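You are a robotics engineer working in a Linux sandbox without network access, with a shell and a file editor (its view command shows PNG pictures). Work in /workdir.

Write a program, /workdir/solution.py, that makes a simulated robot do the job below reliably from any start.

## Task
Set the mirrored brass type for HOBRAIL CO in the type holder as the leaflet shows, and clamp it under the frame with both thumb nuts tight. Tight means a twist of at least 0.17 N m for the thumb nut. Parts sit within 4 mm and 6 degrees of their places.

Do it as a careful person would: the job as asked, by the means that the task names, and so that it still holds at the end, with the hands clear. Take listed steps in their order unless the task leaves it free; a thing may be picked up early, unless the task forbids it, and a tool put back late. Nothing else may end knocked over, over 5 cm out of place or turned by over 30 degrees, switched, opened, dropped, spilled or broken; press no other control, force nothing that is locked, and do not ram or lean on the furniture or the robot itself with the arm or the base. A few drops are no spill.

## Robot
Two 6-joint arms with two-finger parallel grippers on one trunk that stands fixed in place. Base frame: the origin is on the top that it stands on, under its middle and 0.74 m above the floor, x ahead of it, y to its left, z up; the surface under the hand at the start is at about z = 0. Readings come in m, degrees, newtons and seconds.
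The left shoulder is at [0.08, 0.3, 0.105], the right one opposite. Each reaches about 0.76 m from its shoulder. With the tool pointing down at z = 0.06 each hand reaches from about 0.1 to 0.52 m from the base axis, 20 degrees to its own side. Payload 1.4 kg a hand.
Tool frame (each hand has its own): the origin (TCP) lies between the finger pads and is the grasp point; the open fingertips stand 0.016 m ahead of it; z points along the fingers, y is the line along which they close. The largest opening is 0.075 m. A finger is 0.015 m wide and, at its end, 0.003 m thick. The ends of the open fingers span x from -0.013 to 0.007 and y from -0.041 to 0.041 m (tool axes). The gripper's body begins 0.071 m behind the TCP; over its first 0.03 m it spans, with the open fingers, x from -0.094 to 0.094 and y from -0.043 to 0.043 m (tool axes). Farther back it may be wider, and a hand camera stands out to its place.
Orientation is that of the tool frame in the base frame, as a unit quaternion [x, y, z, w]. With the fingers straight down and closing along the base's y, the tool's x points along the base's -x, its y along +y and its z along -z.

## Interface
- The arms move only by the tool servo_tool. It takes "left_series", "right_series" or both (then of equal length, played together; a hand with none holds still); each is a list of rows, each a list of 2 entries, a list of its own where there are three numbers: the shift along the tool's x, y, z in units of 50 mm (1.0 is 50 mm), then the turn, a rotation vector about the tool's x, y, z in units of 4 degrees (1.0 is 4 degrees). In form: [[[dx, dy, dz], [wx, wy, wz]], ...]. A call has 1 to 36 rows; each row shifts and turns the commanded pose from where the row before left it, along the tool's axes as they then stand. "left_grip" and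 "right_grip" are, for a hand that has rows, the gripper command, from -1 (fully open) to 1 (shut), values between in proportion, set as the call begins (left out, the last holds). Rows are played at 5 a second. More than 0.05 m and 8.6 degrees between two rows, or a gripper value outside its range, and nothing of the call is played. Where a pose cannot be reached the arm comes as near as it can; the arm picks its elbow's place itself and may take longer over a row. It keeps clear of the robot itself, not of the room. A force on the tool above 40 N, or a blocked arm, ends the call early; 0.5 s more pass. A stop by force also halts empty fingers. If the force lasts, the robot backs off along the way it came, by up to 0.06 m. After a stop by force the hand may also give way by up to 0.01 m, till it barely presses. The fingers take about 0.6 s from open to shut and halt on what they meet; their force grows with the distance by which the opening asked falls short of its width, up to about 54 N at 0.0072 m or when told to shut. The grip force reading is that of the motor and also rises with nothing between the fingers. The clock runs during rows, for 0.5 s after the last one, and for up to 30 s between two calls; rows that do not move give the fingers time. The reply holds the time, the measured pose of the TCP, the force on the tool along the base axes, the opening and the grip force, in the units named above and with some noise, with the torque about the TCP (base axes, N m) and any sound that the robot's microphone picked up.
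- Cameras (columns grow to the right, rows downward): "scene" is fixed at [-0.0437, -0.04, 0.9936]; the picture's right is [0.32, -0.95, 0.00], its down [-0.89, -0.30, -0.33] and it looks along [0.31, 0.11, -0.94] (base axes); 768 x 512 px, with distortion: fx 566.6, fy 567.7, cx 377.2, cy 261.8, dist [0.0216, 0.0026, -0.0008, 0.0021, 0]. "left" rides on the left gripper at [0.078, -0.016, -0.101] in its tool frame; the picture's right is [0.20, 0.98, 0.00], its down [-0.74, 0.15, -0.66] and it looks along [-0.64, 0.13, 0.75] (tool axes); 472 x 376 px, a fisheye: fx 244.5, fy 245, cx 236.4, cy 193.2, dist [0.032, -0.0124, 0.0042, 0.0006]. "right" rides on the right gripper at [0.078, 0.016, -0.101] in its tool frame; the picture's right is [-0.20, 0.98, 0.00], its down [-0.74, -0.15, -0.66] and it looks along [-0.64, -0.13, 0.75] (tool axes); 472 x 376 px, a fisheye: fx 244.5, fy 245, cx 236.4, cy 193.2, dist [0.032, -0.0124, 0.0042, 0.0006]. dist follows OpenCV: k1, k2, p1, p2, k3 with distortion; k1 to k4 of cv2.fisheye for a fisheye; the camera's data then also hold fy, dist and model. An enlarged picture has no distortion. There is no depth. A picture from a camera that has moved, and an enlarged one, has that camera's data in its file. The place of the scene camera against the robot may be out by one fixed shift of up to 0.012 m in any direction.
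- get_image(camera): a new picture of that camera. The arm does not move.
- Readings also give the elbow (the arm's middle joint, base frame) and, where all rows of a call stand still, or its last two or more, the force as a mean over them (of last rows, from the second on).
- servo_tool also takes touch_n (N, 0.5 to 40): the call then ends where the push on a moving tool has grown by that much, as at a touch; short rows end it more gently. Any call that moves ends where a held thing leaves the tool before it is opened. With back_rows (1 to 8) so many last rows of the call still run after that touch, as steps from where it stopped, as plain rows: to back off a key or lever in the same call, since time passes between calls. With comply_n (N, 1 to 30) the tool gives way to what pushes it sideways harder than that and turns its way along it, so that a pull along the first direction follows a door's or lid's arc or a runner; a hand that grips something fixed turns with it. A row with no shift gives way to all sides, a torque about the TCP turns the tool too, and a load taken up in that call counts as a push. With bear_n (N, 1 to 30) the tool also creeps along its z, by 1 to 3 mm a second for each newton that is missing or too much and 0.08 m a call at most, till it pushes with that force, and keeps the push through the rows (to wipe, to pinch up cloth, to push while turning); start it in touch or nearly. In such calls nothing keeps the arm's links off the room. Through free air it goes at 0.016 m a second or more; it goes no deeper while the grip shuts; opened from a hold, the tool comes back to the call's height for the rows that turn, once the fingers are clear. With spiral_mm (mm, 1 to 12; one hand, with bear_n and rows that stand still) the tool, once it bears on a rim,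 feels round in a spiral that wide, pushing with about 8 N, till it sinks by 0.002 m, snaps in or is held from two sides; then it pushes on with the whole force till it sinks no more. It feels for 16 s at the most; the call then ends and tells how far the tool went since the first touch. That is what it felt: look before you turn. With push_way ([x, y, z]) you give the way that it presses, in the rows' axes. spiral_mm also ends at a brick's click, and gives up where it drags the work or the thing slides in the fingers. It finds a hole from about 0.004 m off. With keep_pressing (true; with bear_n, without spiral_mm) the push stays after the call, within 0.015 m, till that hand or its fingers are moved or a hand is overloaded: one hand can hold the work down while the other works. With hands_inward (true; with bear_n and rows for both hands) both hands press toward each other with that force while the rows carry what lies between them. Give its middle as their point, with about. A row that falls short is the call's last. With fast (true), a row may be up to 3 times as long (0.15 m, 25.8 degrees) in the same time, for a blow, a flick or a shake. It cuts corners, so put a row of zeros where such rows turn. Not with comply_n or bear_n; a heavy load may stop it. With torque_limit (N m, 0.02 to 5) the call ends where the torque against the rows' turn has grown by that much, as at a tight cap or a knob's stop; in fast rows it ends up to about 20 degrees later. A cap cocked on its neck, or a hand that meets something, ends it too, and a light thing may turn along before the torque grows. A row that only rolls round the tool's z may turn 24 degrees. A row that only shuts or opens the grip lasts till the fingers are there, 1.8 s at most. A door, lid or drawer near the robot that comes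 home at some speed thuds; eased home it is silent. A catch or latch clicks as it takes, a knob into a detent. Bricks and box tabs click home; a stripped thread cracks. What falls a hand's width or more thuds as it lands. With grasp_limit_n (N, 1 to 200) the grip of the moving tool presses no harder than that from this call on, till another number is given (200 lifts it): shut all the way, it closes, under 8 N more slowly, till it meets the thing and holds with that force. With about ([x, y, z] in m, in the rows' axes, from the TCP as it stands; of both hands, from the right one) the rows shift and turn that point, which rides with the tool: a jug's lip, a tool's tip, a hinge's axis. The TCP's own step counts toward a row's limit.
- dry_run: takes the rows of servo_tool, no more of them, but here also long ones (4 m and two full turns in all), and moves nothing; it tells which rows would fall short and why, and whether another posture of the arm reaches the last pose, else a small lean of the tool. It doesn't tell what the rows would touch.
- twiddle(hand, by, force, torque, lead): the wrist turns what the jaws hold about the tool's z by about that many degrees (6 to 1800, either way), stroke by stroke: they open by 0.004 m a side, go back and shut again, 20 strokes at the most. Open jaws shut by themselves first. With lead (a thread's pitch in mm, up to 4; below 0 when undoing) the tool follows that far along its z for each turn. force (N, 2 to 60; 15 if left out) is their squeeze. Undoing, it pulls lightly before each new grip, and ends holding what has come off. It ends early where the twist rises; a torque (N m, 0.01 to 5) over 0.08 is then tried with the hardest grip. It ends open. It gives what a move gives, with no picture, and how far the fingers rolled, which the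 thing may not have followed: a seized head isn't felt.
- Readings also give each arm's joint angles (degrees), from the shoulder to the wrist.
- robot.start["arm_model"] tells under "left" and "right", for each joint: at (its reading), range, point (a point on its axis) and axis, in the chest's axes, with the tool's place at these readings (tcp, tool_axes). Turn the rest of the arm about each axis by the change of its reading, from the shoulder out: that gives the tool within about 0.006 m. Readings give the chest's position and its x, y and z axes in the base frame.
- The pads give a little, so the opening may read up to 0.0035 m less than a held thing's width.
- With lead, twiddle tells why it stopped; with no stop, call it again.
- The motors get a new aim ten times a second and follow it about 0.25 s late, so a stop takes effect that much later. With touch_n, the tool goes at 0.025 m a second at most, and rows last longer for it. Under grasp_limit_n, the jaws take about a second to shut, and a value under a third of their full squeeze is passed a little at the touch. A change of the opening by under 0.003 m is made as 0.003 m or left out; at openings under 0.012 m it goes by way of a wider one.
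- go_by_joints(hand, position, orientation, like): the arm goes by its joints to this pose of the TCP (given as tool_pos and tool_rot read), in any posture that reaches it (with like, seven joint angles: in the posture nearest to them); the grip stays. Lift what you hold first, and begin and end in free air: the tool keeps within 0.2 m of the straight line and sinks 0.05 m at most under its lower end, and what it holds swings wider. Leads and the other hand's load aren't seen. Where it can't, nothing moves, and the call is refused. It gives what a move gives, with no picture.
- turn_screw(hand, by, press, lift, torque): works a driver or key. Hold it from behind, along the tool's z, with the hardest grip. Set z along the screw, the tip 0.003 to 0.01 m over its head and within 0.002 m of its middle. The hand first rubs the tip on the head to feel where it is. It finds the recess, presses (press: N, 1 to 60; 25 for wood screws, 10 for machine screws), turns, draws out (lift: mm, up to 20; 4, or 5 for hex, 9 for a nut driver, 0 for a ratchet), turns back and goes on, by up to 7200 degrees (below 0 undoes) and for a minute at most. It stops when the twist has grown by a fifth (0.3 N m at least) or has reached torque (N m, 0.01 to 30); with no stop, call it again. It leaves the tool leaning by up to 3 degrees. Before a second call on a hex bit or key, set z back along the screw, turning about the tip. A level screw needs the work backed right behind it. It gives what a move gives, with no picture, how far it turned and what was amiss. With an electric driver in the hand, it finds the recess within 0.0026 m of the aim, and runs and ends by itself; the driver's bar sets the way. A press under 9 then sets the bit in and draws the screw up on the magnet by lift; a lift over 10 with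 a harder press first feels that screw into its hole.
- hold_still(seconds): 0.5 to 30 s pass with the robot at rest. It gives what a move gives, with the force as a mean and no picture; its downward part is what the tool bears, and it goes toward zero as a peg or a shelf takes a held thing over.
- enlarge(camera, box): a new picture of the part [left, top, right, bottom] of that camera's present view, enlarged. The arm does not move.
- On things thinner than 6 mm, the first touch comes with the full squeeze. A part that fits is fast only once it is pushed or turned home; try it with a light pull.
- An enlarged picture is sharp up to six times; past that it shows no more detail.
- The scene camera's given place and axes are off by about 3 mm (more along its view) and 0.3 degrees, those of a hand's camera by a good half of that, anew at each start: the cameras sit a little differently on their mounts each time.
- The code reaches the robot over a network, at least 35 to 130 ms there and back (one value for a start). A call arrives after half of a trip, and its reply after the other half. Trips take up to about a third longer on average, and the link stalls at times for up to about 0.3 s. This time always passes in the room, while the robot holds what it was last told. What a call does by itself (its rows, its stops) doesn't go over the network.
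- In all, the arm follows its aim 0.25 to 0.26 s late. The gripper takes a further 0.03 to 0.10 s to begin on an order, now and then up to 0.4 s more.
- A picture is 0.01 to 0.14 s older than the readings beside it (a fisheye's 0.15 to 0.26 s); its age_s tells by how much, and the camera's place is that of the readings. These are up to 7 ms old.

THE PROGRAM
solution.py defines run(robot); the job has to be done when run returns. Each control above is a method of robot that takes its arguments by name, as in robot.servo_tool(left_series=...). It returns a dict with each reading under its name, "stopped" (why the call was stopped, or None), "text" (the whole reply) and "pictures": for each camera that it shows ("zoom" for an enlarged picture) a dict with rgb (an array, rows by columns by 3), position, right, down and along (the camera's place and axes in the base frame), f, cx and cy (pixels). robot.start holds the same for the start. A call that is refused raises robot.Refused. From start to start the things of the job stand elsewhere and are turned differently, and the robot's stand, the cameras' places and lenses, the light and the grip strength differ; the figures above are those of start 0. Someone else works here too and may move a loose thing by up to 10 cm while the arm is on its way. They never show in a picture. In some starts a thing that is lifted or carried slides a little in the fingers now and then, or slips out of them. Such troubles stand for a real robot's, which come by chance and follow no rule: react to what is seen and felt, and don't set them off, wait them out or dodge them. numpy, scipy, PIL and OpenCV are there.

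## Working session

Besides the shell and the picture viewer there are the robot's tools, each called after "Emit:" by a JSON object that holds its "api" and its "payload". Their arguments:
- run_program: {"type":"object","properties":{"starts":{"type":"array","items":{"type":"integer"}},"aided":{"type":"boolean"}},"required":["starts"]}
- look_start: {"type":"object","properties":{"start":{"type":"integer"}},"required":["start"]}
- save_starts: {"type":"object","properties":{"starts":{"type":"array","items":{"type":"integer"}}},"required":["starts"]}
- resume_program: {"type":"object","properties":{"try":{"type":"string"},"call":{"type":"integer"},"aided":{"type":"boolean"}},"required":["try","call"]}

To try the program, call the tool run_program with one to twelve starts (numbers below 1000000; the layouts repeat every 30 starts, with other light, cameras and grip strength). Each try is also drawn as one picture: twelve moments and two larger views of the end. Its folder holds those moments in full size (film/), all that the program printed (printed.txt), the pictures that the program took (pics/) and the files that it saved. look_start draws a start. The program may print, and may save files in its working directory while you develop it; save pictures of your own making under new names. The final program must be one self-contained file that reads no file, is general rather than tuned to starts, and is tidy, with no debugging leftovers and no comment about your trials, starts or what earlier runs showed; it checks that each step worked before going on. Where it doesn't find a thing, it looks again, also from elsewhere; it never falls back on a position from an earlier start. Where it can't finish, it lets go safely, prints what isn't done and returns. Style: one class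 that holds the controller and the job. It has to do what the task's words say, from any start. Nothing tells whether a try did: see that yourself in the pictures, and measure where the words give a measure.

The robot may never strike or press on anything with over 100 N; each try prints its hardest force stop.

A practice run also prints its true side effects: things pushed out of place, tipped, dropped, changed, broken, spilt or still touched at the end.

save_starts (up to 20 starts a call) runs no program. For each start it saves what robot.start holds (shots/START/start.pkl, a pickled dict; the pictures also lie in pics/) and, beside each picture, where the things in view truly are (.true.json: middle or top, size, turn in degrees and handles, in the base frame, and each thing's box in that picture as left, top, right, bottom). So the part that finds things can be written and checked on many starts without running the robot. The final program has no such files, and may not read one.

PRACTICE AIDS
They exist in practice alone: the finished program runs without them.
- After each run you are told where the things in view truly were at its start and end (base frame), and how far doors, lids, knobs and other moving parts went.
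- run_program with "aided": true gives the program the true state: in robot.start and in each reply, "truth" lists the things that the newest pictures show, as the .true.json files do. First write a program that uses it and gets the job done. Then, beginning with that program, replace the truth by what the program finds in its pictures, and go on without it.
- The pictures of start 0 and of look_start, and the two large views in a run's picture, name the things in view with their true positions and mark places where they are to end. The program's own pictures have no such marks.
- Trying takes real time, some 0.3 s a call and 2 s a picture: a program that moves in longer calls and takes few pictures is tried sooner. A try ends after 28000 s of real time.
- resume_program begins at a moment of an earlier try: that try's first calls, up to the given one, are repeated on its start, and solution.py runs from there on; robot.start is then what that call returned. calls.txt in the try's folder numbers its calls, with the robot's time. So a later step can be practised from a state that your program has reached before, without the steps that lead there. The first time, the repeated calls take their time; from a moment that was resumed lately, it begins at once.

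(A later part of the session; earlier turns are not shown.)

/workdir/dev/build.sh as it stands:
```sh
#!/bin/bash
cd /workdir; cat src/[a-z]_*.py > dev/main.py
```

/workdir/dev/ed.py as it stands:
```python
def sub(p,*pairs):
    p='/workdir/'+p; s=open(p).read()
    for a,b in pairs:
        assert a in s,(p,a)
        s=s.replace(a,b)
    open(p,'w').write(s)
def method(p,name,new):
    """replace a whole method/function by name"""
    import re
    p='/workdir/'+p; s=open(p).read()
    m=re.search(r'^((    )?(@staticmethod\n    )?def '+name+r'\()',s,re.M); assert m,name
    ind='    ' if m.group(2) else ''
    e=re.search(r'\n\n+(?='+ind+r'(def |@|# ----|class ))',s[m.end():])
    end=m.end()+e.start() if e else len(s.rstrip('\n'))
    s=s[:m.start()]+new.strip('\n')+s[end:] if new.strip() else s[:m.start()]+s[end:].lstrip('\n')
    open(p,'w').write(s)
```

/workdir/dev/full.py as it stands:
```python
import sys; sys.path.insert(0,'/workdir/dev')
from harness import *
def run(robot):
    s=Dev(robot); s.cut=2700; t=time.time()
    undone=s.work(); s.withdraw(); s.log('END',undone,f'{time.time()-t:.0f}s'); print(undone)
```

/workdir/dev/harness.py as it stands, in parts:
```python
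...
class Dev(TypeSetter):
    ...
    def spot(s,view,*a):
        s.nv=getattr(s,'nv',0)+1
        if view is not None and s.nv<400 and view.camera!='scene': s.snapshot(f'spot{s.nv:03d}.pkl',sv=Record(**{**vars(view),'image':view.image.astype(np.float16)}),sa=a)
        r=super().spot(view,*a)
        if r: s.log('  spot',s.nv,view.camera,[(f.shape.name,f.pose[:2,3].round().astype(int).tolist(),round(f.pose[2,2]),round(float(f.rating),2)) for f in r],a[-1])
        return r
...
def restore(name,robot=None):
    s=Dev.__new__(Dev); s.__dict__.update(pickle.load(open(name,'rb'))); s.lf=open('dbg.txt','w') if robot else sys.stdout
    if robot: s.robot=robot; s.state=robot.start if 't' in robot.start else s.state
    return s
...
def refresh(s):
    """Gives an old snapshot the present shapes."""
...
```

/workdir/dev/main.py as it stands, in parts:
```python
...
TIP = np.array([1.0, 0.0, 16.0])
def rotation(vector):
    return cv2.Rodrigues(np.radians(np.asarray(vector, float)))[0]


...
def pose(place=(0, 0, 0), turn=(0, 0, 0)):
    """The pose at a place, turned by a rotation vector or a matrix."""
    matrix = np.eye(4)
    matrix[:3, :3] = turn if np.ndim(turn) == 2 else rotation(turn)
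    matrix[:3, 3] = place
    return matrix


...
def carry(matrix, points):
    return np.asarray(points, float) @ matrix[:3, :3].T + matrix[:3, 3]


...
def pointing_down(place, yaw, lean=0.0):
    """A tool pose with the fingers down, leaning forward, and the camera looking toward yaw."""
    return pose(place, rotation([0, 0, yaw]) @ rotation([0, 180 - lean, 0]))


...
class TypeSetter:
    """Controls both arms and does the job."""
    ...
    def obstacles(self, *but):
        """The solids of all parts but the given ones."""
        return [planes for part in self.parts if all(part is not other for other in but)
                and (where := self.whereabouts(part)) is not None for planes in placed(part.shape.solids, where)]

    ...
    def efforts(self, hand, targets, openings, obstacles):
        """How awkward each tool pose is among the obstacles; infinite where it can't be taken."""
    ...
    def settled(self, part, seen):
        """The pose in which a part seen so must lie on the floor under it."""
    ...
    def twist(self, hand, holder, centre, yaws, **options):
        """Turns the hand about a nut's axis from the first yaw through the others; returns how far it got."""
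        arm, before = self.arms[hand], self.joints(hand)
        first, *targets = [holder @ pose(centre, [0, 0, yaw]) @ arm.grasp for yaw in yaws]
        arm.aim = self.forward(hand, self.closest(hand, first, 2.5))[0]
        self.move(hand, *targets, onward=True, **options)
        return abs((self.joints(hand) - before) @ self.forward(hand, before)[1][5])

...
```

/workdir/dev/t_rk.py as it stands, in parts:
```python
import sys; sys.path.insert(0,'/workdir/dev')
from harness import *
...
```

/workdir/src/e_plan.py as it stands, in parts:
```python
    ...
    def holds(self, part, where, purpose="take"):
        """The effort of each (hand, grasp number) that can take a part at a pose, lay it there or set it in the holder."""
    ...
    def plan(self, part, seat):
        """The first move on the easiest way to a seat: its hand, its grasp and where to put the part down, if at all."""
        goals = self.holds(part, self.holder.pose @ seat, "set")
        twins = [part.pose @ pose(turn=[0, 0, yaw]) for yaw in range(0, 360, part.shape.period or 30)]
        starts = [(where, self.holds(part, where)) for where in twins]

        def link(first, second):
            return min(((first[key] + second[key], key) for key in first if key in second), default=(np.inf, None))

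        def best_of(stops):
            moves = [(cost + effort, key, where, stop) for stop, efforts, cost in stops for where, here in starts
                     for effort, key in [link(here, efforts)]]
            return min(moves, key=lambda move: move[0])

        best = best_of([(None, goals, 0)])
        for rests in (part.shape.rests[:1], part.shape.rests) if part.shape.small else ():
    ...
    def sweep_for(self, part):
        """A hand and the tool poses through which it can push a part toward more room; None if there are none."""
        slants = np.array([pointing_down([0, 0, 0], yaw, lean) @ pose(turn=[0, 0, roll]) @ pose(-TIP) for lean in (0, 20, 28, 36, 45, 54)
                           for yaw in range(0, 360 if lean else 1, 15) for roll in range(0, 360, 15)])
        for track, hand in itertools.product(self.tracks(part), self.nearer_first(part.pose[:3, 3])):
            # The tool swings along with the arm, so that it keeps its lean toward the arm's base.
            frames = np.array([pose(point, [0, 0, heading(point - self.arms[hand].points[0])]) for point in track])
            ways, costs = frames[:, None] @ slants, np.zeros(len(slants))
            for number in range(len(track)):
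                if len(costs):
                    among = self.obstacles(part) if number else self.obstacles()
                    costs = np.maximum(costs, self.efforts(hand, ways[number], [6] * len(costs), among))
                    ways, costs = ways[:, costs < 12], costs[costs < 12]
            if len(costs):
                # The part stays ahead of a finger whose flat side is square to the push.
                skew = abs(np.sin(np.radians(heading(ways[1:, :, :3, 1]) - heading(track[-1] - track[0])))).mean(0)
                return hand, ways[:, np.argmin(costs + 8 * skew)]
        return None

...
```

```bash
cd /workdir; for r in 22 52 112 142; do echo == $r; grep -E "RAKE|REACH|PLAN _|GIVEUP|spot.*'_'|FETCH|CUT|load" runs/076_start$r/dbg.txt | cut -c1-160 | tail -n +3 | head -24; done
```

```text
== 22
[101 t=202] PLAN _ [174. 309.   6.] None 64.7s
[114 t=249]    load True w 18.1 F 29.5 in tool [ 0.67  0.25 31.71] [ 0.34 -0.14 -0.14]
[114 t=249] GIVEUP left A w 18.1
[116 t=252]    load True w 18.1 F 29.5 in tool [ 0.63 -0.16 31.91] [ 0.54  0.02 -0.15]
[121 t=259] PLAN _ [174. 309.   6.] None 56.1s
[121 t=259] RAKE drawn out False
[121 t=259] RAKE _ [174. 309.   6.]
[129 t=309] RAKE done True
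[152 t=324]   spot 63 scene [('_', [519, 84], 0, 0.75)] flat
[152 t=324]   spot 71 scene [('_', [148, 373], 0, 1.24)] flat
[155 t=354]   spot 75 left [('_', [143, 375], 0, 1.13)] upright
[155 t=354] PLAN _ [143. 375.   6.] None 39.8s
[173 t=404] GIVEUP left _ w 21.5
[175 t=410]    load True w 21.5 F 28.7 in tool [-11.04   0.75  17.02] 
[180 t=417]   spot 77 left [('_', [235, 478], 0, 1.12)] upright
[180 t=417] RAKE drawn out True
[180 t=417] PLAN _ [235. 478.  18.] ('left', 1, array([ 0.79,  0.  , -0.61]), (array([231., 486.,  12.]), array([0., 0., 1.]))) 10.8s
[180 t=417] END CUT
== 52
[79 t=133]   spot 15 scene [('A', [241, 336], 1, 1.3), ('_', [160, 297], 0, 1.24), ('C', [285, 439], 1, 1.18)] upright
[99 t=204]   spot 30 left [('_', [161, 298], 0, 1.2)] flat
[105 t=216] PLAN _ [161. 298.   6.] None 65.3s
[124 t=264]    load True w 18.0 F 29.7 in tool [ 0.67  0.28 32.33] [ 0.09  0.38 -0.16]
[124 t=264] GIVEUP left A w 18.0
[126 t=270]    load True w 18.0 F 30.2 in tool [ 1.22  0.66 32.37] [ 0.14  0.39 -0.15]
[131 t=276] PLAN _ [161. 298.   6.] None 63.3s
[131 t=276] RAKE drawn out False
[131 t=276] RAKE _ [161. 298.   6.]
[139 t=331] RAKE done True
[142 t=335]   spot 38 left [('_', [131, 345], 0, 1.17)] flat
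[142 t=335] PLAN _ [131. 345.   6.] None 69.0s
[142 t=335] RAKE drawn out False
[142 t=335] RAKE _ [131. 345.   6.]
[149 t=383] RAKE done True
[172 t=401]   spot 70 scene [('_', [124, 302], 0, 1.23)] flat
[172 t=401]   spot 73 scene [('_', [124, 302], 0, 1.21)] flat
[172 t=401] END CUT
== 112
[74 t=122]   spot 15 scene [('A', [254, 339], 1, 1.38), ('_', [174, 301], 0, 1.26)] upright
[94 t=194]   spot 30 left [('_', [174, 304], 0, 1.15)] flat
[100 t=208] PLAN _ [174. 304.   6.] None 66.7s
[113 t=252]    load True w 17.9 F 30.3 in tool [-0.4   0.73 30.85] [ 0.17 -0.29 -0.08]
[113 t=252] GIVEUP left A w 17.9
[115 t=258]    load True w 17.9 F 30.4 in tool [-0.24  0.25 30.6 ] [ 0.45 -0.15 -0.14]
[120 t=264] PLAN _ [174. 304.   6.] None 64.8s
[120 t=264] RAKE drawn out False
[120 t=264] RAKE _ [174. 304.   6.]
[128 t=318] RAKE done True
[131 t=322]   spot 38 left [('_', [142, 363], 0, 1.13)] flat
[131 t=322] PLAN _ [142. 363.   6.] None 69.0s
[149 t=371] GIVEUP left _ w 21.5
[151 t=376]    load True w 21.5 F 28.7 in tool [-11.57   0.4   17.36] 
[156 t=382]   spot 39 left [('_', [311, 292], 0, 1.27)] upright
[156 t=382] RAKE drawn out True
[156 t=382] PLAN _ [311. 292.  18.] ('left', 2, array([1., 0., 0.]), (array([327., 289.,  18.]), array([-1.,  0.,  0.]))) 48.5s
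[156 t=382] END CUT
== 142
[102 t=209] PLAN _ [172. 304.   6.] None 66.5s
[113 t=252]    load True w 18.1 F 30.5 in tool [ 0.29  0.01 31.09] [ 0.03  0.07 -0.23]
[113 t=252] GIVEUP left A w 18.1
[115 t=257]    load True w 18.1 F 30.2 in tool [ 0.59 -0.55 31.42] [ 0.    0.04 -0.37]
[120 t=263] PLAN _ [172. 304.   6.] None 60.9s
[120 t=263] RAKE drawn out False
[120 t=263] RAKE _ [172. 304.   6.]
[128 t=318] RAKE done True
[131 t=323]   spot 37 left [('_', [140, 367], 0, 1.24)] upright
[131 t=323] PLAN _ [140. 367.   6.] None 69.0s
[149 t=375] GIVEUP left _ w 21.5
[152 t=383]    load True w 21.5 F 29.3 in tool [-8.89 -0.29 17.  ] 
[157 t=390]   spot 39 left [('_', [314, 274], 0, 1.25)] upright
[157 t=390] RAKE drawn out True
[157 t=390] PLAN _ [314. 274.  18.] ('left', 2, array([ 1., -0.,  0.]), (array([320., 273.,  18.]), array([-1.,  0.,  0.]))) 51.9s
[157 t=390] END CUT
```

```bash
cd /workdir; cat > /tmp/e4.py <<'EOF'
import sys; sys.path.insert(0,'/workdir/dev')
from ed import *
sub('src/e_plan.py',('''        slants = np.array([pointing_down([0, 0, 0], yaw, lean) @ pose(turn=[0, 0, roll]) @ pose(-TIP) for lean in (0, 20, 28, 36, 45, 54)
                           for yaw in range(0, 360 if lean else 1, 15) for roll in range(0, 360, 15)])''',
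'''        slants = np.array([pointing_down([0, 0, 7], yaw, lean) @ pose(turn=[0, 0, roll]) @ pose([0, 0, 8] - TIP)
                           for lean in (0, 20, 28, 36, 45, 54) for yaw in range(0, 360 if lean else 1, 15) for roll in range(0, 360, 15)])'''),
('''        starts = [(where, self.holds(part, where)) for where in twins]
''','''        starts = [(where, self.holds(part, where)) for where in twins]
        if not any(here for _, here in starts):
            return None
'''))
EOF
python3 /tmp/e4.py; dev/build.sh; python3 dev/t_rk.py 074_start142/spot052 074_start112/spot234 076_start52/spot030 076_start22/spot030 2>&1 | grep -A1 sweep; cp dev/full.py solution.py
```

```text
 sweep ('left', array([157.18, 279.21,   7.94]), array([159.11, 401.16,   7.94]), [[-0.49, 0.84, 0.23], [0.73, 0.55, -0.41], [-0.47, -0.03, -0.88]]) 1.24076247215271
[([16.0, 2.0, 138.0, 67.0, 79.0, -46.0], 14), ([1.0, 2.0, 138.0, 67.0, 79.0, -47.0], 11), ([-45.0, 11.0, 128.0, 68.0, 80.0, -49.0], 20)]
--
 sweep ('left', array([158.99, 277.58,   7.94]), array([160.87, 399.51,   7.94]), [[-0.48, 0.84, 0.23], [0.74, 0.54, -0.41], [-0.47, -0.02, -0.88]]) 1.171043872833252
[([16.0, 1.0, 138.0, 66.0, 79.0, -46.0], 14), ([2.0, 1.0, 139.0, 66.0, 80.0, -47.0], 10), ([-45.0, 10.0, 129.0, 67.0, 81.0, -50.0], 21)]
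--
 sweep ('left', array([146.62, 273.09,   7.94]), array([148.63, 394.65,   7.94]), [[-0.42, 0.88, 0.23], [0.78, 0.48, -0.41], [-0.47, 0.01, -0.88]]) 1.0150377750396729
[([19.0, 1.0, 138.0, 66.0, 80.0, -49.0], 11), ([3.0, 1.0, 139.0, 66.0, 80.0, -49.0], 8), ([-46.0, 10.0, 128.0, 68.0, 80.0, -49.0], 20)]
--
 sweep ('left', array([159.83, 284.12,   7.94]), array([161.78, 406.24,   7.94]), [[-0.54, 0.81, 0.23], [0.7, 0.58, -0.41], [-0.47, -0.05, -0.88]]) 1.2372856140136719
[([14.0, 1.0, 138.0, 66.0, 78.0, -45.0], 12), ([-1.0, 1.0, 139.0, 67.0, 79.0, -46.0], 10), ([-45.0, 11.0, 128.0, 68.0, 80.0, -49.0], 20)]
```

Emit:
{"api": "run_program", "payload": {"starts": [113,52,120,122,124,126,128,130,132,133], "aided": true}}

```text
start 113: the program ran to its end; ended at 1650 s after 938 calls; force stops 0; side effects: none; picture: runs/077_start113/film.png
truly, at the start (base frame, m): type holder middle [0.174, 0.052, 0.03], turned 57.0 degrees; letter h block middle [0.222, -0.305, 0.024], turned 2.0 degrees; letter o block middle [0.275, 0.464, 0.024], turned -26.0 degrees; letter b block middle [0.331, -0.229, 0.024], turned 121.0 degrees; letter r block middle [0.437, 0.346, 0.024], turned -16.0 degrees; letter a block middle [0.143, 0.331, 0.024], turned 22.0 degrees; letter i block middle [0.393, -0.125, 0.024], turned -127.0 degrees; letter l block middle [0.354, -0.116, 0.024], turned 146.0 degrees; spacer block middle [0.189, 0.333, 0.024], turned -148.0 degrees; letter c block middle [0.263, -0.208, 0.024], turned 119.0 degrees; letter o block middle [0.376, 0.07, 0.024], turned -179.0 degrees; clamp frame middle [0.327, 0.087, 0.024], turned -90.0 degrees; thumb nut middle [0.26, 0.234, 0.02], turned 95.0 degrees; thumb nut middle [0.416, -0.075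, 0.02], turned 92.0 degrees; type board middle [0.292, 0.087, 0.01], turned -90.0 degrees; type leaflet middle [0.572, 0.067, 0.133], turned -90.0 degrees
truly, at the end (base frame, m): type holder middle [0.173, 0.051, 0.03], turned 57.0 degrees; letter h block middle [0.132, -0.014, 0.036], turned -123.0 degrees; letter o block middle [0.214, 0.115, 0.036], turned -123.0 degrees; letter b block middle [0.152, 0.017, 0.036], turned -123.0 degrees; letter r block middle [0.161, 0.031, 0.036], turned -123.0 degrees; letter a block middle [0.171, 0.047, 0.036], turned -123.0 degrees; letter i block middle [0.18, 0.061, 0.036], turned -123.0 degrees; letter l block middle [0.187, 0.072, 0.036], turned -123.0 degrees; spacer block middle [0.194, 0.084, 0.036], turned -123.0 degrees; letter c block middle [0.203, 0.098, 0.036], turned -123.0 degrees; letter o block middle [0.142, 0.002, 0.036], turned 57.0 degrees; clamp frame middle [0.174, 0.051, 0.038], turned -123.0 degrees; thumb nut middle [0.236, 0.148, 0.049], turned -81.0 degrees; thumb nut middle [0.111, -0.045, 0.049], turned 163.0 degrees; blue t-shirt middle [0.232, -0.519, 0.032], its own corners (two of the hem, then the upper outer ends) [[0.311, -0.515, 0.001], [0.239, -0.523, 0.001], [0.183, -0.421, 0.001], [0.287, -0.596, 0.001]], the middle of its top edge [0.148, -0.497, 0.005], 20% lying open
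[]

start 52: the program ran to its end; ended at 2843 s after 1357 calls; force stops 0; side effects: none; picture: runs/077_start52/film.png
truly, at the start (base frame, m): type holder middle [0.275, 0.09, 0.03], turned -90.0 degrees; letter h block middle [0.307, -0.286, 0.024], turned -43.0 degrees; letter o block middle [0.291, 0.441, 0.024], turned 151.0 degrees; letter b block middle [0.347, -0.161, 0.024], turned 3.0 degrees; letter r block middle [0.349, 0.402, 0.024], turned 37.0 degrees; letter a block middle [0.245, 0.337, 0.024], turned -15.0 degrees; letter i block middle [0.33, 0.061, 0.024], turned -110.0 degrees; letter l block middle [0.367, -0.081, 0.024], turned 150.0 degrees; spacer block middle [0.154, 0.301, 0.007], turned -21.0 degrees; letter c block middle [0.286, -0.229, 0.024], turned -7.0 degrees; letter o block middle [0.442, 0.222, 0.024], turned -153.0 degrees; clamp frame middle [0.38, 0.09, 0.024], turned -90.0 degrees; thumb nut middle [0.409, 0.272, 0.02], turned -124.0 degrees; thumb nut middle [0.431, 0.056, 0.02], turned 8.0 degrees; type board middle [0.345, 0.09, 0.01], turned -90.0 degrees; blue t-shirt middle [0.282, -0.519, 0.032], its own corners (two of the hem, then the upper outer ends) [[0.361, -0.515, 0.001], [0.289, -0.523, 0.001], [0.233, -0.421, 0.001], [0.337, -0.596, 0.001]], the middle of its top edge [0.198, -0.497, 0.005], 20% lying open
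truly, at the end (base frame, m): type holder middle [0.274, 0.09, 0.03], turned -90.0 degrees; letter h block middle [0.274, 0.018, 0.036], turned 91.0 degrees; letter o block middle [0.291, 0.441, 0.024], turned 151.0 degrees; letter b block middle [0.274, 0.055, 0.036], turned -89.0 degrees; letter r block middle [0.274, 0.071, 0.036], turned -89.0 degrees; letter a block middle [0.274, 0.091, 0.036], turned -89.0 degrees; letter i block middle [0.274, 0.107, 0.036], turned -89.0 degrees; letter l block middle [0.274, 0.121, 0.036], turned -89.0 degrees; spacer block middle [0.119, 0.288, 0.007], turned 44.0 degrees; letter c block middle [0.286, -0.229, 0.024], turned -7.0 degrees; letter o block middle [0.275, 0.037, 0.036], turned 91.0 degrees; clamp frame middle [0.38, 0.09, 0.024], turned -90.0 degrees; thumb nut middle [0.409, 0.272, 0.02], turned -123.0 degrees; thumb nut middle [0.431, 0.056, 0.02], turned 8.0 degrees; type board middle [0.345, 0.09, 0.01], turned -90.0 degrees; type leaflet middle [0.626, 0.07, 0.133], turned -90.0 degrees

start 120: the program ran to its end; ended at 1716 s after 971 calls; force stops 0; side effects: none; picture: runs/077_start120/film.png
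truly, at the start (base frame, m): type holder middle [0.192, 0.244, 0.03], turned 107.0 degrees; letter h block middle [0.193, -0.185, 0.024], turned -17.0 degrees; letter o block middle [0.322, 0.369, 0.024], turned -70.0 degrees; letter b block middle [0.385, -0.223, 0.024], turned -55.0 degrees; letter r block middle [0.383, 0.391, 0.024], turned 51.0 degrees; letter a block middle [0.29, 0.28, 0.024], turned -90.0 degrees; letter i block middle [0.302, 0.118, 0.024], turned -47.0 degrees; letter l block middle [0.425, -0.069, 0.024], turned -108.0 degrees; spacer block middle [0.29, 0.335, 0.024], turned -90.0 degrees; letter c block middle [0.282, -0.284, 0.024], turned 66.0 degrees; letter o block middle [0.431, 0.247, 0.024], turned 80.0 degrees; clamp frame middle [0.38, 0.09, 0.024], turned -90.0 degrees; thumb nut middle [0.431, 0.177, 0.02], turned -98.0 degrees; thumb nut middle [0.333, -0.109, 0.02], turned -6.0 degrees; type board middle [0.345, 0.09, 0.01], turned -90.0 degrees; blue t-shirt middle [0.282, -0.519, 0.032], its own corners (two of the hem, then the upper outer ends) [[0.361, -0.515, 0.001], [0.289, -0.523, 0.001], [0.233, -0.421, 0.001], [0.337, -0.596, 0.001]], the middle of its top edge [0.198, -0.497, 0.005], 20% lying open
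truly, at the end (base frame, m): type holder middle [0.223, 0.242, 0.03], turned 89.0 degrees; letter h block middle [0.221, 0.165, 0.036], turned 89.0 degrees; letter o block middle [0.225, 0.318, 0.036], turned -91.0 degrees; letter b block middle [0.222, 0.202, 0.036], turned -91.0 degrees; letter r block middle [0.222, 0.218, 0.036], turned -91.0 degrees; letter a block middle [0.223, 0.238, 0.036], turned -91.0 degrees; letter i block middle [0.223, 0.254, 0.036], turned -91.0 degrees; letter l block middle [0.224, 0.268, 0.036], turned -91.0 degrees; spacer block middle [0.224, 0.281, 0.036], turned 89.0 degrees; letter c block middle [0.224, 0.298, 0.036], turned -91.0 degrees; letter o block middle [0.222, 0.184, 0.036], turned -91.0 degrees; clamp frame middle [0.223, 0.242, 0.038], turned -91.0 degrees; thumb nut middle [0.225, 0.357, 0.049], turned 90.0 degrees; thumb nut middle [0.22, 0.128, 0.049], turned 143.0 degrees; blue t-shirt middle [0.282, -0.519, 0.032], its own corners (two of the hem, then the upper outer ends) [[0.361, -0.515, 0.001], [0.289, -0.523, 0.001], [0.233, -0.421, 0.001], [0.337, -0.596, 0.001]], the middle of its top edge [0.198, -0.497, 0.005], 20% lying open
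[]

start 122: the program ran to its end; ended at 1590 s after 932 calls; force stops 0; side effects: none; picture: runs/077_start122/film.png
truly, at the start (base frame, m): type holder middle [0.219, -0.022, 0.03], turned -91.0 degrees; letter o block middle [0.223, 0.373, 0.024], turned -101.0 degrees; letter b block middle [0.292, -0.372, 0.024], turned -72.0 degrees; letter r block middle [0.407, 0.26, 0.024], turned -122.0 degrees; letter a block middle [0.207, 0.189, 0.024], turned -110.0 degrees; letter i block middle [0.375, -0.186, 0.024], turned 176.0 degrees; letter l block middle [0.378, -0.122, 0.024], turned 131.0 degrees; spacer block middle [0.237, 0.223, 0.024], turned -91.0 degrees; letter c block middle [0.204, -0.41, 0.024], turned -137.0 degrees; letter o block middle [0.427, 0.039, 0.024], turned -126.0 degrees; clamp frame middle [0.324, -0.023, 0.024], turned -91.0 degrees; thumb nut middle [0.249, 0.177, 0.02], turned -162.0 degrees; thumb nut middle [0.397, -0.053, 0.02], turned -41.0 degrees; type board middle [0.289, -0.022, 0.01], turned -91.0 degrees; type leaflet middle [0.565, -0.01, 0.133], turned -90.0 degrees; blue t-shirt middle [0.232, -0.619, 0.032], its own corners (two of the hem, then the upper outer ends) [[0.311, -0.615, 0.001], [0.239, -0.623, 0.001], [0.183, -0.521, 0.001], [0.287, -0.696, 0.001]], the middle of its top edge [0.148, -0.597, 0.005], 20% lying open
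truly, at the end (base frame, m): type holder middle [0.218, -0.022, 0.03], turned -91.0 degrees; letter h block middle [0.217, -0.1, 0.036], turned 89.0 degrees; letter o block middle [0.22, 0.054, 0.036], turned 88.0 degrees; letter b block middle [0.217, -0.062, 0.036], turned -91.0 degrees; letter r block middle [0.218, -0.046, 0.036], turned -91.0 degrees; letter a block middle [0.218, -0.027, 0.036], turned -91.0 degrees; letter i block middle [0.218, -0.01, 0.036], turned -91.0 degrees; letter l block middle [0.219, 0.003, 0.036], turned -91.0 degrees; spacer block middle [0.219, 0.017, 0.036], turned -91.0 degrees; letter c block middle [0.219, 0.034, 0.036], turned -91.0 degrees; letter o block middle [0.217, -0.08, 0.036], turned -91.0 degrees; clamp frame middle [0.219, -0.021, 0.038], turned -91.0 degrees; thumb nut middle [0.221, 0.093, 0.049], turned 17.0 degrees; thumb nut middle [0.216, -0.137, 0.049], turned -92.0 degrees; blue t-shirt middle [0.232, -0.619, 0.032], its own corners (two of the hem, then the upper outer ends) [[0.311, -0.615, 0.001], [0.239, -0.623, 0.001], [0.183, -0.521, 0.001], [0.287, -0.696, 0.001]], the middle of its top edge [0.148, -0.597, 0.005], 20% lying open
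[]

start 124: the program ran to its end; ended at 1791 s after 1007 calls; force stops 0; side effects: none; picture: runs/077_start124/film.png
truly, at the start (base frame, m): type holder middle [0.276, 0.061, 0.03], turned 73.0 degrees; letter h block middle [0.293, -0.244, 0.024], turned -132.0 degrees; letter o block middle [0.243, 0.342, 0.024], turned 30.0 degrees; letter b block middle [0.34, -0.213, 0.024], turned 6.0 degrees; letter r block middle [0.382, 0.348, 0.024], turned 101.0 degrees; letter a block middle [0.29, 0.28, 0.024], turned -90.0 degrees; letter i block middle [0.475, -0.127, 0.024], turned 5.0 degrees; letter l block middle [0.389, -0.07, 0.024], turned 179.0 degrees; spacer block middle [0.203, 0.316, 0.024], turned 175.0 degrees; letter c block middle [0.252, -0.165, 0.024], turned -170.0 degrees; letter o block middle [0.474, 0.078, 0.024], turned -149.0 degrees; clamp frame middle [0.38, 0.09, 0.024], turned -90.0 degrees; thumb nut middle [0.478, 0.182, 0.02], turned 154.0 degrees; thumb nut middle [0.442, 0.004, 0.02], turned 20.0 degrees; type board middle [0.345, 0.09, 0.01], turned -90.0 degrees; blue t-shirt middle [0.282, -0.519, 0.032], its own corners (two of the hem, then the upper outer ends) [[0.361, -0.515, 0.001], [0.289, -0.523, 0.001], [0.233, -0.421, 0.001], [0.337, -0.596, 0.001]], the middle of its top edge [0.198, -0.497, 0.005], 20% lying open
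truly, at the end (base frame, m): type holder middle [0.276, 0.06, 0.03], turned 73.0 degrees; letter h block middle [0.253, -0.014, 0.036], turned -107.0 degrees; letter o block middle [0.299, 0.133, 0.036], turned -108.0 degrees; letter b block middle [0.264, 0.022, 0.036], turned -107.0 degrees; letter r block middle [0.269, 0.037, 0.036], turned -108.0 degrees; letter a block middle [0.275, 0.055, 0.036], turned -108.0 degrees; letter i block middle [0.28, 0.072, 0.036], turned 72.0 degrees; letter l block middle [0.284, 0.084, 0.036], turned -108.0 degrees; spacer block middle [0.288, 0.097, 0.036], turned -108.0 degrees; letter c block middle [0.293, 0.113, 0.036], turned -108.0 degrees; letter o block middle [0.259, 0.004, 0.036], turned 73.0 degrees; clamp frame middle [0.276, 0.06, 0.038], turned -107.0 degrees; thumb nut middle [0.311, 0.17, 0.049], turned -116.0 degrees; thumb nut middle [0.242, -0.049, 0.049], turned -68.0 degrees; blue t-shirt middle [0.282, -0.519, 0.032], its own corners (two of the hem, then the upper outer ends) [[0.361, -0.515, 0.001], [0.289, -0.523, 0.001], [0.233, -0.421, 0.001], [0.337, -0.596, 0.001]], the middle of its top edge [0.198, -0.497, 0.005], 20% lying open
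[]

start 126: the program ran to its end; ended at 1490 s after 886 calls; force stops 0; side effects: none; picture: runs/077_start126/film.png
truly, at the start (base frame, m): type holder middle [0.275, 0.116, 0.03], turned -74.0 degrees; letter h block middle [0.257, -0.207, 0.024], turned 28.0 degrees; letter o block middle [0.328, 0.426, 0.024], turned -132.0 degrees; letter b block middle [0.373, -0.259, 0.024], turned -8.0 degrees; letter r block middle [0.493, 0.362, 0.024], turned -152.0 degrees; letter a block middle [0.292, 0.316, 0.024], turned 96.0 degrees; letter i block middle [0.469, -0.084, 0.024], turned 80.0 degrees; letter l block middle [0.332, -0.122, 0.024], turned 25.0 degrees; spacer block middle [0.22, 0.302, 0.024], turned -107.0 degrees; letter c block middle [0.226, -0.258, 0.024], turned 47.0 degrees; letter o block middle [0.466, 0.16, 0.024], turned -179.0 degrees; clamp frame middle [0.38, 0.09, 0.024], turned -90.0 degrees; thumb nut middle [0.453, 0.209, 0.02], turned -28.0 degrees; thumb nut middle [0.48, -0.028, 0.02], turned -105.0 degrees; type board middle [0.345, 0.09, 0.01], turned -90.0 degrees; type leaflet middle [0.624, 0.192, 0.133], turned -90.0 degrees
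truly, at the end (base frame, m): type holder middle [0.274, 0.115, 0.03], turned -74.0 degrees; letter h block middle [0.295, 0.04, 0.036], turned 106.0 degrees; letter o block middle [0.254, 0.188, 0.036], turned 106.0 degrees; letter b block middle [0.285, 0.076, 0.036], turned -74.0 degrees; letter r block middle [0.281, 0.091, 0.036], turned -74.0 degrees; letter a block middle [0.276, 0.11, 0.036], turned -74.0 degrees; letter i block middle [0.271, 0.126, 0.036], turned 106.0 degrees; letter l block middle [0.267, 0.139, 0.036], turned -74.0 degrees; spacer block middle [0.264, 0.152, 0.036], turned 106.0 degrees; letter c block middle [0.259, 0.168, 0.036], turned -74.0 degrees; letter o block middle [0.29, 0.059, 0.036], turned 106.0 degrees; clamp frame middle [0.274, 0.114, 0.038], turned -74.0 degrees; thumb nut middle [0.243, 0.225, 0.049], turned 58.0 degrees; thumb nut middle [0.305, 0.004, 0.049], turned -13.0 degrees; blue t-shirt middle [0.282, -0.519, 0.032], its own corners (two of the hem, then the upper outer ends) [[0.361, -0.515, 0.001], [0.289, -0.523, 0.001], [0.233, -0.421, 0.001], [0.337, -0.596, 0.001]], the middle of its top edge [0.198, -0.497, 0.005], 20% lying open
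[]

start 128: the program ran to its end; ended at 1558 s after 824 calls; force stops 0; side effects: none; picture: runs/077_start128/film.png
truly, at the start (base frame, m): type holder middle [0.167, 0.024, 0.03], turned 116.0 degrees; letter h block middle [0.19, -0.232, 0.024], turned -32.0 degrees; letter o block middle [0.261, 0.39, 0.024], turned -75.0 degrees; letter b block middle [0.358, -0.306, 0.024], turned 48.0 degrees; letter r block middle [0.308, 0.384, 0.024], turned 88.0 degrees; letter a block middle [0.142, 0.263, 0.024], turned 177.0 degrees; letter i block middle [0.421, -0.035, 0.024], turned 177.0 degrees; letter l block middle [0.432, -0.102, 0.024], turned -110.0 degrees; spacer block middle [0.205, 0.244, 0.024], turned 2.0 degrees; letter c block middle [0.22, -0.306, 0.024], turned 168.0 degrees; letter o block middle [0.36, 0.232, 0.024], turned -135.0 degrees; clamp frame middle [0.33, 0.04, 0.024], turned -90.0 degrees; thumb nut middle [0.399, 0.163, 0.02], turned 4.0 degrees; thumb nut middle [0.418, 0.042, 0.02], turned -137.0 degrees; type board middle [0.295, 0.04, 0.01], turned -90.0 degrees; type leaflet middle [0.565, 0.04, 0.133], turned -90.0 degrees
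truly, at the end (base frame, m): type holder middle [0.167, 0.023, 0.03], turned 116.0 degrees; letter h block middle [0.202, -0.046, 0.036], turned 116.0 degrees; letter o block middle [0.133, 0.092, 0.036], turned 116.0 degrees; letter b block middle [0.185, -0.013, 0.036], turned -64.0 degrees; letter r block middle [0.178, 0.002, 0.036], turned -64.0 degrees; letter a block middle [0.169, 0.019, 0.036], turned -64.0 degrees; letter i block middle [0.161, 0.034, 0.036], turned -64.0 degrees; letter l block middle [0.156, 0.046, 0.036], turned -64.0 degrees; spacer block middle [0.149, 0.058, 0.036], turned 116.0 degrees; letter c block middle [0.143, 0.073, 0.036], turned -64.0 degrees; letter o block middle [0.193, -0.029, 0.036], turned 116.0 degrees; clamp frame middle [0.167, 0.024, 0.038], turned -63.0 degrees; thumb nut middle [0.116, 0.126, 0.049], turned -112.0 degrees; thumb nut middle [0.218, -0.079, 0.049], turned 79.0 degrees; blue t-shirt middle [0.232, -0.569, 0.032], its own corners (two of the hem, then the upper outer ends) [[0.311, -0.565, 0.001], [0.239, -0.573, 0.001], [0.183, -0.471, 0.001], [0.287, -0.646, 0.001]], the middle of its top edge [0.148, -0.547, 0.005], 20% lying open
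[]

start 130: the program ran to its end; ended at 1822 s after 1083 calls; force stops 0; side effects: none; picture: runs/077_start130/film.png
truly, at the start (base frame, m): type holder middle [0.239, 0.081, 0.03], turned -110.0 degrees; letter h block middle [0.319, -0.278, 0.024], turned 91.0 degrees; letter o block middle [0.267, 0.438, 0.024], turned -85.0 degrees; letter b block middle [0.413, -0.238, 0.024], turned 0.0 degrees; letter r block middle [0.345, 0.475, 0.024], turned 29.0 degrees; letter a block middle [0.219, 0.312, 0.024], turned -144.0 degrees; letter i block middle [0.466, -0.113, 0.024], turned 12.0 degrees; letter l block middle [0.352, -0.062, 0.024], turned -167.0 degrees; spacer block middle [0.172, 0.339, 0.024], turned -35.0 degrees; letter c block middle [0.181, -0.183, 0.024], turned 113.0 degrees; letter o block middle [0.331, 0.277, 0.024], turned -113.0 degrees; clamp frame middle [0.365, 0.1, 0.024], turned -90.0 degrees; thumb nut middle [0.45, 0.147, 0.02], turned -71.0 degrees; thumb nut middle [0.446, 0.215, 0.02], turned -72.0 degrees; type board middle [0.33, 0.1, 0.01], turned -90.0 degrees; blue t-shirt middle [0.282, -0.519, 0.032], its own corners (two of the hem, then the upper outer ends) [[0.361, -0.515, 0.001], [0.289, -0.523, 0.001], [0.233, -0.421, 0.001], [0.337, -0.596, 0.001]], the middle of its top edge [0.198, -0.497, 0.005], 20% lying open
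truly, at the end (base frame, m): type holder middle [0.24, 0.08, 0.03], turned -110.0 degrees; letter h block middle [0.213, 0.006, 0.036], turned 70.0 degrees; letter o block middle [0.266, 0.151, 0.036], turned -110.0 degrees; letter b block middle [0.226, 0.041, 0.036], turned -110.0 degrees; letter r block middle [0.231, 0.057, 0.036], turned -110.0 degrees; letter a block middle [0.238, 0.075, 0.036], turned -110.0 degrees; letter i block middle [0.244, 0.091, 0.036], turned 70.0 degrees; letter l block middle [0.248, 0.103, 0.036], turned -110.0 degrees; spacer block middle [0.253, 0.116, 0.036], turned 70.0 degrees; letter c block middle [0.258, 0.131, 0.036], turned -110.0 degrees; letter o block middle [0.22, 0.025, 0.036], turned 70.0 degrees; clamp frame middle [0.24, 0.08, 0.038], turned -110.0 degrees; thumb nut middle [0.2, -0.028, 0.049], turned 140.0 degrees; thumb nut middle [0.279, 0.187, 0.049], turned -169.0 degrees; blue t-shirt middle [0.282, -0.519, 0.032], its own corners (two of the hem, then the upper outer ends) [[0.361, -0.515, 0.001], [0.289, -0.523, 0.001], [0.233, -0.421, 0.001], [0.337, -0.596, 0.001]], the middle of its top edge [0.198, -0.497, 0.005], 20% lying open
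[]

start 132: the program ran to its end; ended at 1485 s after 789 calls; force stops 0; side effects: none; picture: runs/077_start132/film.png
truly, at the start (base frame, m): type holder middle [0.275, 0.09, 0.03], turned -90.0 degrees; letter h block middle [0.194, -0.162, 0.024], turned -19.0 degrees; letter o block middle [0.273, 0.469, 0.024], turned 47.0 degrees; letter b block middle [0.477, -0.189, 0.024], turned -15.0 degrees; letter r block middle [0.431, 0.335, 0.024], turned 157.0 degrees; letter a block middle [0.255, 0.328, 0.024], turned -170.0 degrees; letter i block middle [0.492, 0.068, 0.024], turned 92.0 degrees; letter l block middle [0.438, -0.022, 0.024], turned 166.0 degrees; spacer block middle [0.182, 0.337, 0.024], turned -57.0 degrees; letter c block middle [0.196, -0.217, 0.024], turned -101.0 degrees; letter o block middle [0.477, 0.124, 0.024], turned 23.0 degrees; clamp frame middle [0.38, 0.09, 0.024], turned -90.0 degrees; thumb nut middle [0.464, 0.294, 0.02], turned -176.0 degrees; thumb nut middle [0.423, -0.071, 0.02], turned 84.0 degrees; type board middle [0.345, 0.09, 0.01], turned -90.0 degrees; blue t-shirt middle [0.282, -0.519, 0.032], its own corners (two of the hem, then the upper outer ends) [[0.361, -0.515, 0.001], [0.289, -0.523, 0.001], [0.233, -0.421, 0.001], [0.337, -0.596, 0.001]], the middle of its top edge [0.198, -0.497, 0.005], 20% lying open
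truly, at the end (base frame, m): type holder middle [0.274, 0.089, 0.03], turned -90.0 degrees; letter h block middle [0.274, 0.011, 0.036], turned 90.0 degrees; letter o block middle [0.274, 0.165, 0.036], turned -90.0 degrees; letter b block middle [0.274, 0.048, 0.036], turned -90.0 degrees; letter r block middle [0.274, 0.064, 0.036], turned -90.0 degrees; letter a block middle [0.274, 0.084, 0.036], turned -90.0 degrees; letter i block middle [0.274, 0.1, 0.036], turned 90.0 degrees; letter l block middle [0.274, 0.114, 0.036], turned -90.0 degrees; spacer block middle [0.274, 0.127, 0.036], turned 90.0 degrees; letter c block middle [0.274, 0.144, 0.036], turned -90.0 degrees; letter o block middle [0.274, 0.03, 0.036], turned -90.0 degrees; clamp frame middle [0.274, 0.088, 0.038], turned -90.0 degrees; thumb nut middle [0.274, 0.203, 0.049], turned 87.0 degrees; thumb nut middle [0.274, -0.026, 0.049], turned 33.0 degrees; blue t-shirt middle [0.282, -0.519, 0.032], its own corners (two of the hem, then the upper outer ends) [[0.361, -0.515, 0.001], [0.289, -0.523, 0.001], [0.233, -0.421, 0.001], [0.337, -0.596, 0.001]], the middle of its top edge [0.198, -0.497, 0.005], 20% lying open
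[]

start 133: the program ran to its end; ended at 1394 s after 812 calls; force stops 0; side effects: none; picture: runs/077_start133/film.png
truly, at the start (base frame, m): type holder middle [0.211, 0.075, 0.03], turned 87.0 degrees; letter h block middle [0.225, -0.282, 0.024], turned 112.0 degrees; letter o block middle [0.306, 0.472, 0.024], turned 30.0 degrees; letter b block middle [0.44, -0.177, 0.024], turned 109.0 degrees; letter r block middle [0.371, 0.394, 0.024], turned -117.0 degrees; letter a block middle [0.29, 0.28, 0.024], turned -90.0 degrees; letter i block middle [0.473, -0.039, 0.024], turned -118.0 degrees; letter l block middle [0.472, 0.024, 0.024], turned 160.0 degrees; spacer block middle [0.288, 0.314, 0.024], turned 98.0 degrees; letter c block middle [0.243, -0.218, 0.024], turned -50.0 degrees; letter o block middle [0.468, 0.278, 0.024], turned 12.0 degrees; clamp frame middle [0.38, 0.09, 0.024], turned -90.0 degrees; thumb nut middle [0.434, 0.227, 0.02], turned 14.0 degrees; thumb nut middle [0.464, 0.073, 0.02], turned -83.0 degrees; type board middle [0.345, 0.09, 0.01], turned -90.0 degrees; blue t-shirt middle [0.282, -0.519, 0.032], its own corners (two of the hem, then the upper outer ends) [[0.361, -0.515, 0.001], [0.289, -0.523, 0.001], [0.233, -0.421, 0.001], [0.337, -0.596, 0.001]], the middle of its top edge [0.198, -0.497, 0.005], 20% lying open
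truly, at the end (base frame, m): type holder middle [0.211, 0.074, 0.03], turned 87.0 degrees; letter h block middle [0.207, -0.004, 0.036], turned -93.0 degrees; letter o block middle [0.215, 0.15, 0.036], turned -93.0 degrees; letter b block middle [0.209, 0.034, 0.036], turned -93.0 degrees; letter r block middle [0.21, 0.05, 0.036], turned -93.0 degrees; letter a block middle [0.21, 0.069, 0.036], turned -93.0 degrees; letter i block middle [0.211, 0.086, 0.036], turned -93.0 degrees; letter l block middle [0.212, 0.099, 0.036], turned -93.0 degrees; spacer block middle [0.213, 0.113, 0.036], turned 87.0 degrees; letter c block middle [0.214, 0.129, 0.036], turned -93.0 degrees; letter o block middle [0.208, 0.016, 0.036], turned -93.0 degrees; clamp frame middle [0.211, 0.073, 0.038], turned -93.0 degrees; thumb nut middle [0.217, 0.188, 0.049], turned -43.0 degrees; thumb nut middle [0.205, -0.041, 0.049], turned 167.0 degrees; blue t-shirt middle [0.282, -0.519, 0.032], its own corners (two of the hem, then the upper outer ends) [[0.361, -0.515, 0.001], [0.289, -0.523, 0.001], [0.233, -0.421, 0.001], [0.337, -0.596, 0.001]], the middle of its top edge [0.198, -0.497, 0.005], 20% lying open
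[]
```

```bash
cd /workdir; grep -E "RAKE|REACH|PLAN _|GIVEUP|spot.*'_'|CUT" runs/077_start52/dbg.txt | cut -c1-150 | head -22; for r in 113 120 122 124 126 128 130 132 133; do echo == $r $(grep -c "twist.*bear_n" runs/077_start$r/dbg.txt) $(grep -E "NUT start|GIVEUP|REGAIN|RECOVER|END|STOP" runs/077_start$r/dbg.txt | grep -v "torque" | cut -d']' -f2 | cut -c1-22 | tr '\n' ';'); done
```

```text
[79 t=135]   spot 10 scene [('nut', [404, 268], 1, 1.12), ('_', [436, 219], 1, 0.94)] upright
[79 t=135]   spot 12 scene [('_', [160, 297], 0, 1.22)] upright
[79 t=135]   spot 15 scene [('A', [241, 336], 1, 1.3), ('_', [160, 297], 0, 1.23), ('C', [285, 439], 1, 1.18)] upright
[99 t=208]   spot 29 left [('_', [160, 297], 0, 1.21)] upright
[154 t=292] GIVEUP left O w 6.5
[306 t=498] GIVEUP left R w 0.0
[325 t=521] GIVEUP left R w 0.0
[500 t=728] PLAN _ [160. 297.   6.] None 0.2s
[500 t=728] RAKE drawn out False
[500 t=728] RAKE _ [160. 297.   6.]
[509 t=765] RAKE done True
[512 t=769]   spot 68 left [('_', [127, 363], 0, 1.15)] flat
[512 t=769] PLAN _ [127. 363.   6.] None 0.2s
[512 t=769] RAKE drawn out False
[512 t=769] RAKE _ [127. 363.   6.]
[519 t=802] RAKE done True
[542 t=818]   spot 100 scene [('_', [122, 295], 0, 1.28)] flat
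[542 t=818]   spot 103 scene [('_', [106, 278], 0, 0.98)] flat
[574 t=931]   spot 135 scene [('_', [309, -270], 0, 1.12)] flat
[586 t=964]   spot 146 left [('_', [255, 165], -1, 1.2)] askew
[586 t=964] PLAN _ [255. 165.  60.] ('left', 1, array([0.61, 0.  , 0.79]), (array([204., -91.,  18.]), array([-1.,  0.,  0.]))) 68.1s
[608 t=1015] GIVEUP left _ w 0.0
== 113 2 GIVEUP right C w 31.8; NUT start True [([-11; NUT start True [([115; END [;
== 120 2 NUT start True [([-11; NUT start True [([114; END [;
== 122 2 GIVEUP right C w 18.0; GIVEUP right H w 24.8; NUT start True [([-11; NUT start True [([115; END [;
== 124 2 GIVEUP right H w 32.3; GIVEUP left _ w 17.9; GIVEUP left _ w 26.7; GIVEUP left _ w 26.7; NUT start True [([-11; NUT start True [([115; END [;
== 126 2 NUT start True [([-11; NUT start True [([114; END [;
== 128 2 NUT start True [([-11; NUT start True [([114; END [;
== 130 2 STOP servo_tool stopp; GIVEUP left O w 18.1; GIVEUP left _ w 21.1; GIVEUP left C w 18.0; NUT start True [([-11; NUT start True [([-11; END [;
== 132 2 NUT start True [([-11; NUT start True [([115; END [;
== 133 2 NUT start True [([-11; NUT start True [([115; END [;
```

```bash
cd /workdir; python3 dev/t_rk.py 077_start52/spot068 076_start112/spot038 076_start52/spot038 2>&1 | grep -v "board corners" | cut -c1-330; cat > dev/t_rk3.py <<'EOF'
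import sys; sys.path.insert(0,'/workdir/dev')
from harness import *
for f in sys.argv[1:]:
    s=refresh(restore(f'runs/{f}.pkl')); v=s.sv; v.image=v.image.astype(np.float32); v.device=s.arms[v.camera]
    s.blocks[7].pose=None; fo=(TypeSetter.spot(s,v,*s.sa) or TypeSetter.spot(s,v,*s.sa[:2],"flat"))[0]; p=s.blocks[7]; p.pose=s.settled(p,fo.pose)
    m=carry(p.pose,p.shape.corners).mean(0)
    sl=np.array([pointing_down([0,0,0],y,l)@pose(turn=[0,0,r])@pose(-TIP) for l in (0,20,28,36,45,54) for y in range(-180,180 if l else -179,15) for r in range(0,360,15)])
    print(f,m)
    for b in (45,60,75,90,105,120):
        out=[]
        for d in (-25,-20,-12,0,15):
            T=pose(np.r_[m[:2],8]+rotation([0,0,b])[:,0]*d)@sl
            out.append(int((s.efforts('left',T,[6]*len(T),s.obstacles() if d<=-20 else s.obstacles(p))<12).sum()))
        print('  bearing',b,out)
EOF
python3 dev/t_rk3.py 077_start52/spot068 076_start52/spot038
```

```text
077_start52/spot068 [122.43 353.3    6.5 ] [ 84.04 653.83] [[-0.0, 0.93, -0.38], [-0.0, -0.38, -0.93], [-1.0, 0.0, 0.0]] edge 49.56575799914512 bases [ 61.2  295.75   0.  ]
 true [('spacer block', [0.129, 0.357, 0.007], 66.0, 90)]
 rough None 2.1248364448547363
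 tracks [(90, 100), (90, 70), (75, 70), (75, 100), (75, 40), (60, 40), (90, 40), (-75, 70), (-60, 40), (-75, 100), (-75, 40), (-90, 100), (-90, 70)]
 sweep ('left', array([115.49, 372.77,   8.53]), array([129.26, 311.56,   8.53]), [[-0.9, -0.32, 0.29], [-0.43, 0.75, -0.51], [-0.06, -0.58, -0.81]]) 10.334993124008179
[([-62.0, 11.0, 133.0, 69.0, 75.0, -45.0], 19), ([-49.0, 9.0, 136.0, 68.0, 76.0, -46.0], 14), ([-20.0, 7.0, 138.0, 68.0, 76.0, -47.0], 6)]
076_start112/spot038 [136.97 353.12   6.5 ] [ 83.   652.56] [[-0.0, 0.89, -0.46], [-0.0, -0.46, -0.89], [-1.0, 0.0, 0.0]] edge 49.690922794769904 bases [ 71.64 301.92   0.  ]
 true [('spacer block', [0.13, 0.348, 0.007], 63.0, 90)]
 rough ('left', 24, array([138.91, 355.23,   8.59]), array([[-0.35, -0.76,  0.55],
       [-0.85,  0.5 ,  0.15],
       [-0.39, -0.42, -0.82]])) 2.0298619270324707
 tracks [(90, 100), (90, 70), (75, 70), (75, 100), (75, 40), (90, 40), (60, 40), (-75, 40), (-75, 100), (-75, 70), (-90, 100), (-60, 40), (-90, 70), (-90, 40)]
 sweep ('left', array([130.76, 371.62,   9.34]), array([150.53, 282.15,   9.34]), [[-0.96, -0.23, 0.18], [-0.29, 0.67, -0.68], [0.03, -0.71, -0.71]]) 8.837105512619019
[([-65.0, 16.0, 132.0, 73.0, 69.0, -58.0], 15), ([-53.0, 14.0, 135.0, 72.0, 69.0, -59.0], 14), ([-7.0, 14.0, 135.0, 71.0, 68.0, -57.0], 16)]
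076_start52/spot038 [127.39 334.5    6.5 ] [ 76.19 635.51] [[-0.0, 0.93, -0.37], [-0.0, -0.37, -0.93], [-1.0, 0.0, 0.0]] edge 44.68744661357198 bases [ 61.72 295.86   0.  ]
 true [('spacer block', [0.131, 0.341, 0.007], 68.0, 90)]
 rough None 1.9910733699798584
 tracks [(90, 100), (90, 70), (75, 70), (75, 40), (90, 40), (-90, 100), (-75, 40), (-90, 70), (-75, 70), (-90, 40)]
 sweep ('left', array([120.82, 352.99,   9.34]), array([133.53, 292.08,   9.34]), [[-0.97, -0.17, 0.18], [-0.25, 0.69, -0.68], [-0.01, -0.71, -0.71]]) 7.763180494308472
[([-62.0, 15.0, 134.0, 72.0, 69.0, -59.0], 16), ([-46.0, 13.0, 136.0, 72.0, 70.0, -59.0], 8), ([-15.0, 13.0, 136.0, 72.0, 70.0, -59.0], 8)]
077_start52/spot068 [122.43 353.3    6.5 ]
  bearing 45 [0, 0, 12, 53, 183]
  bearing 60 [0, 0, 13, 53, 175]
  bearing 75 [0, 0, 17, 53, 151]
  bearing 90 [1, 0, 22, 53, 127]
  bearing 105 [4, 0, 33, 53, 100]
  bearing 120 [36, 7, 48, 53, 71]
076_start52/spot038 [127.39 334.5    6.5 ]
  bearing 45 [0, 0, 0, 20, 79]
  bearing 60 [0, 0, 0, 20, 87]
  bearing 75 [0, 0, 2, 20, 76]
  bearing 90 [0, 0, 11, 20, 58]
  bearing 105 [8, 1, 15, 20, 42]
  bearing 120 [23, 4, 23, 20, 30]
```

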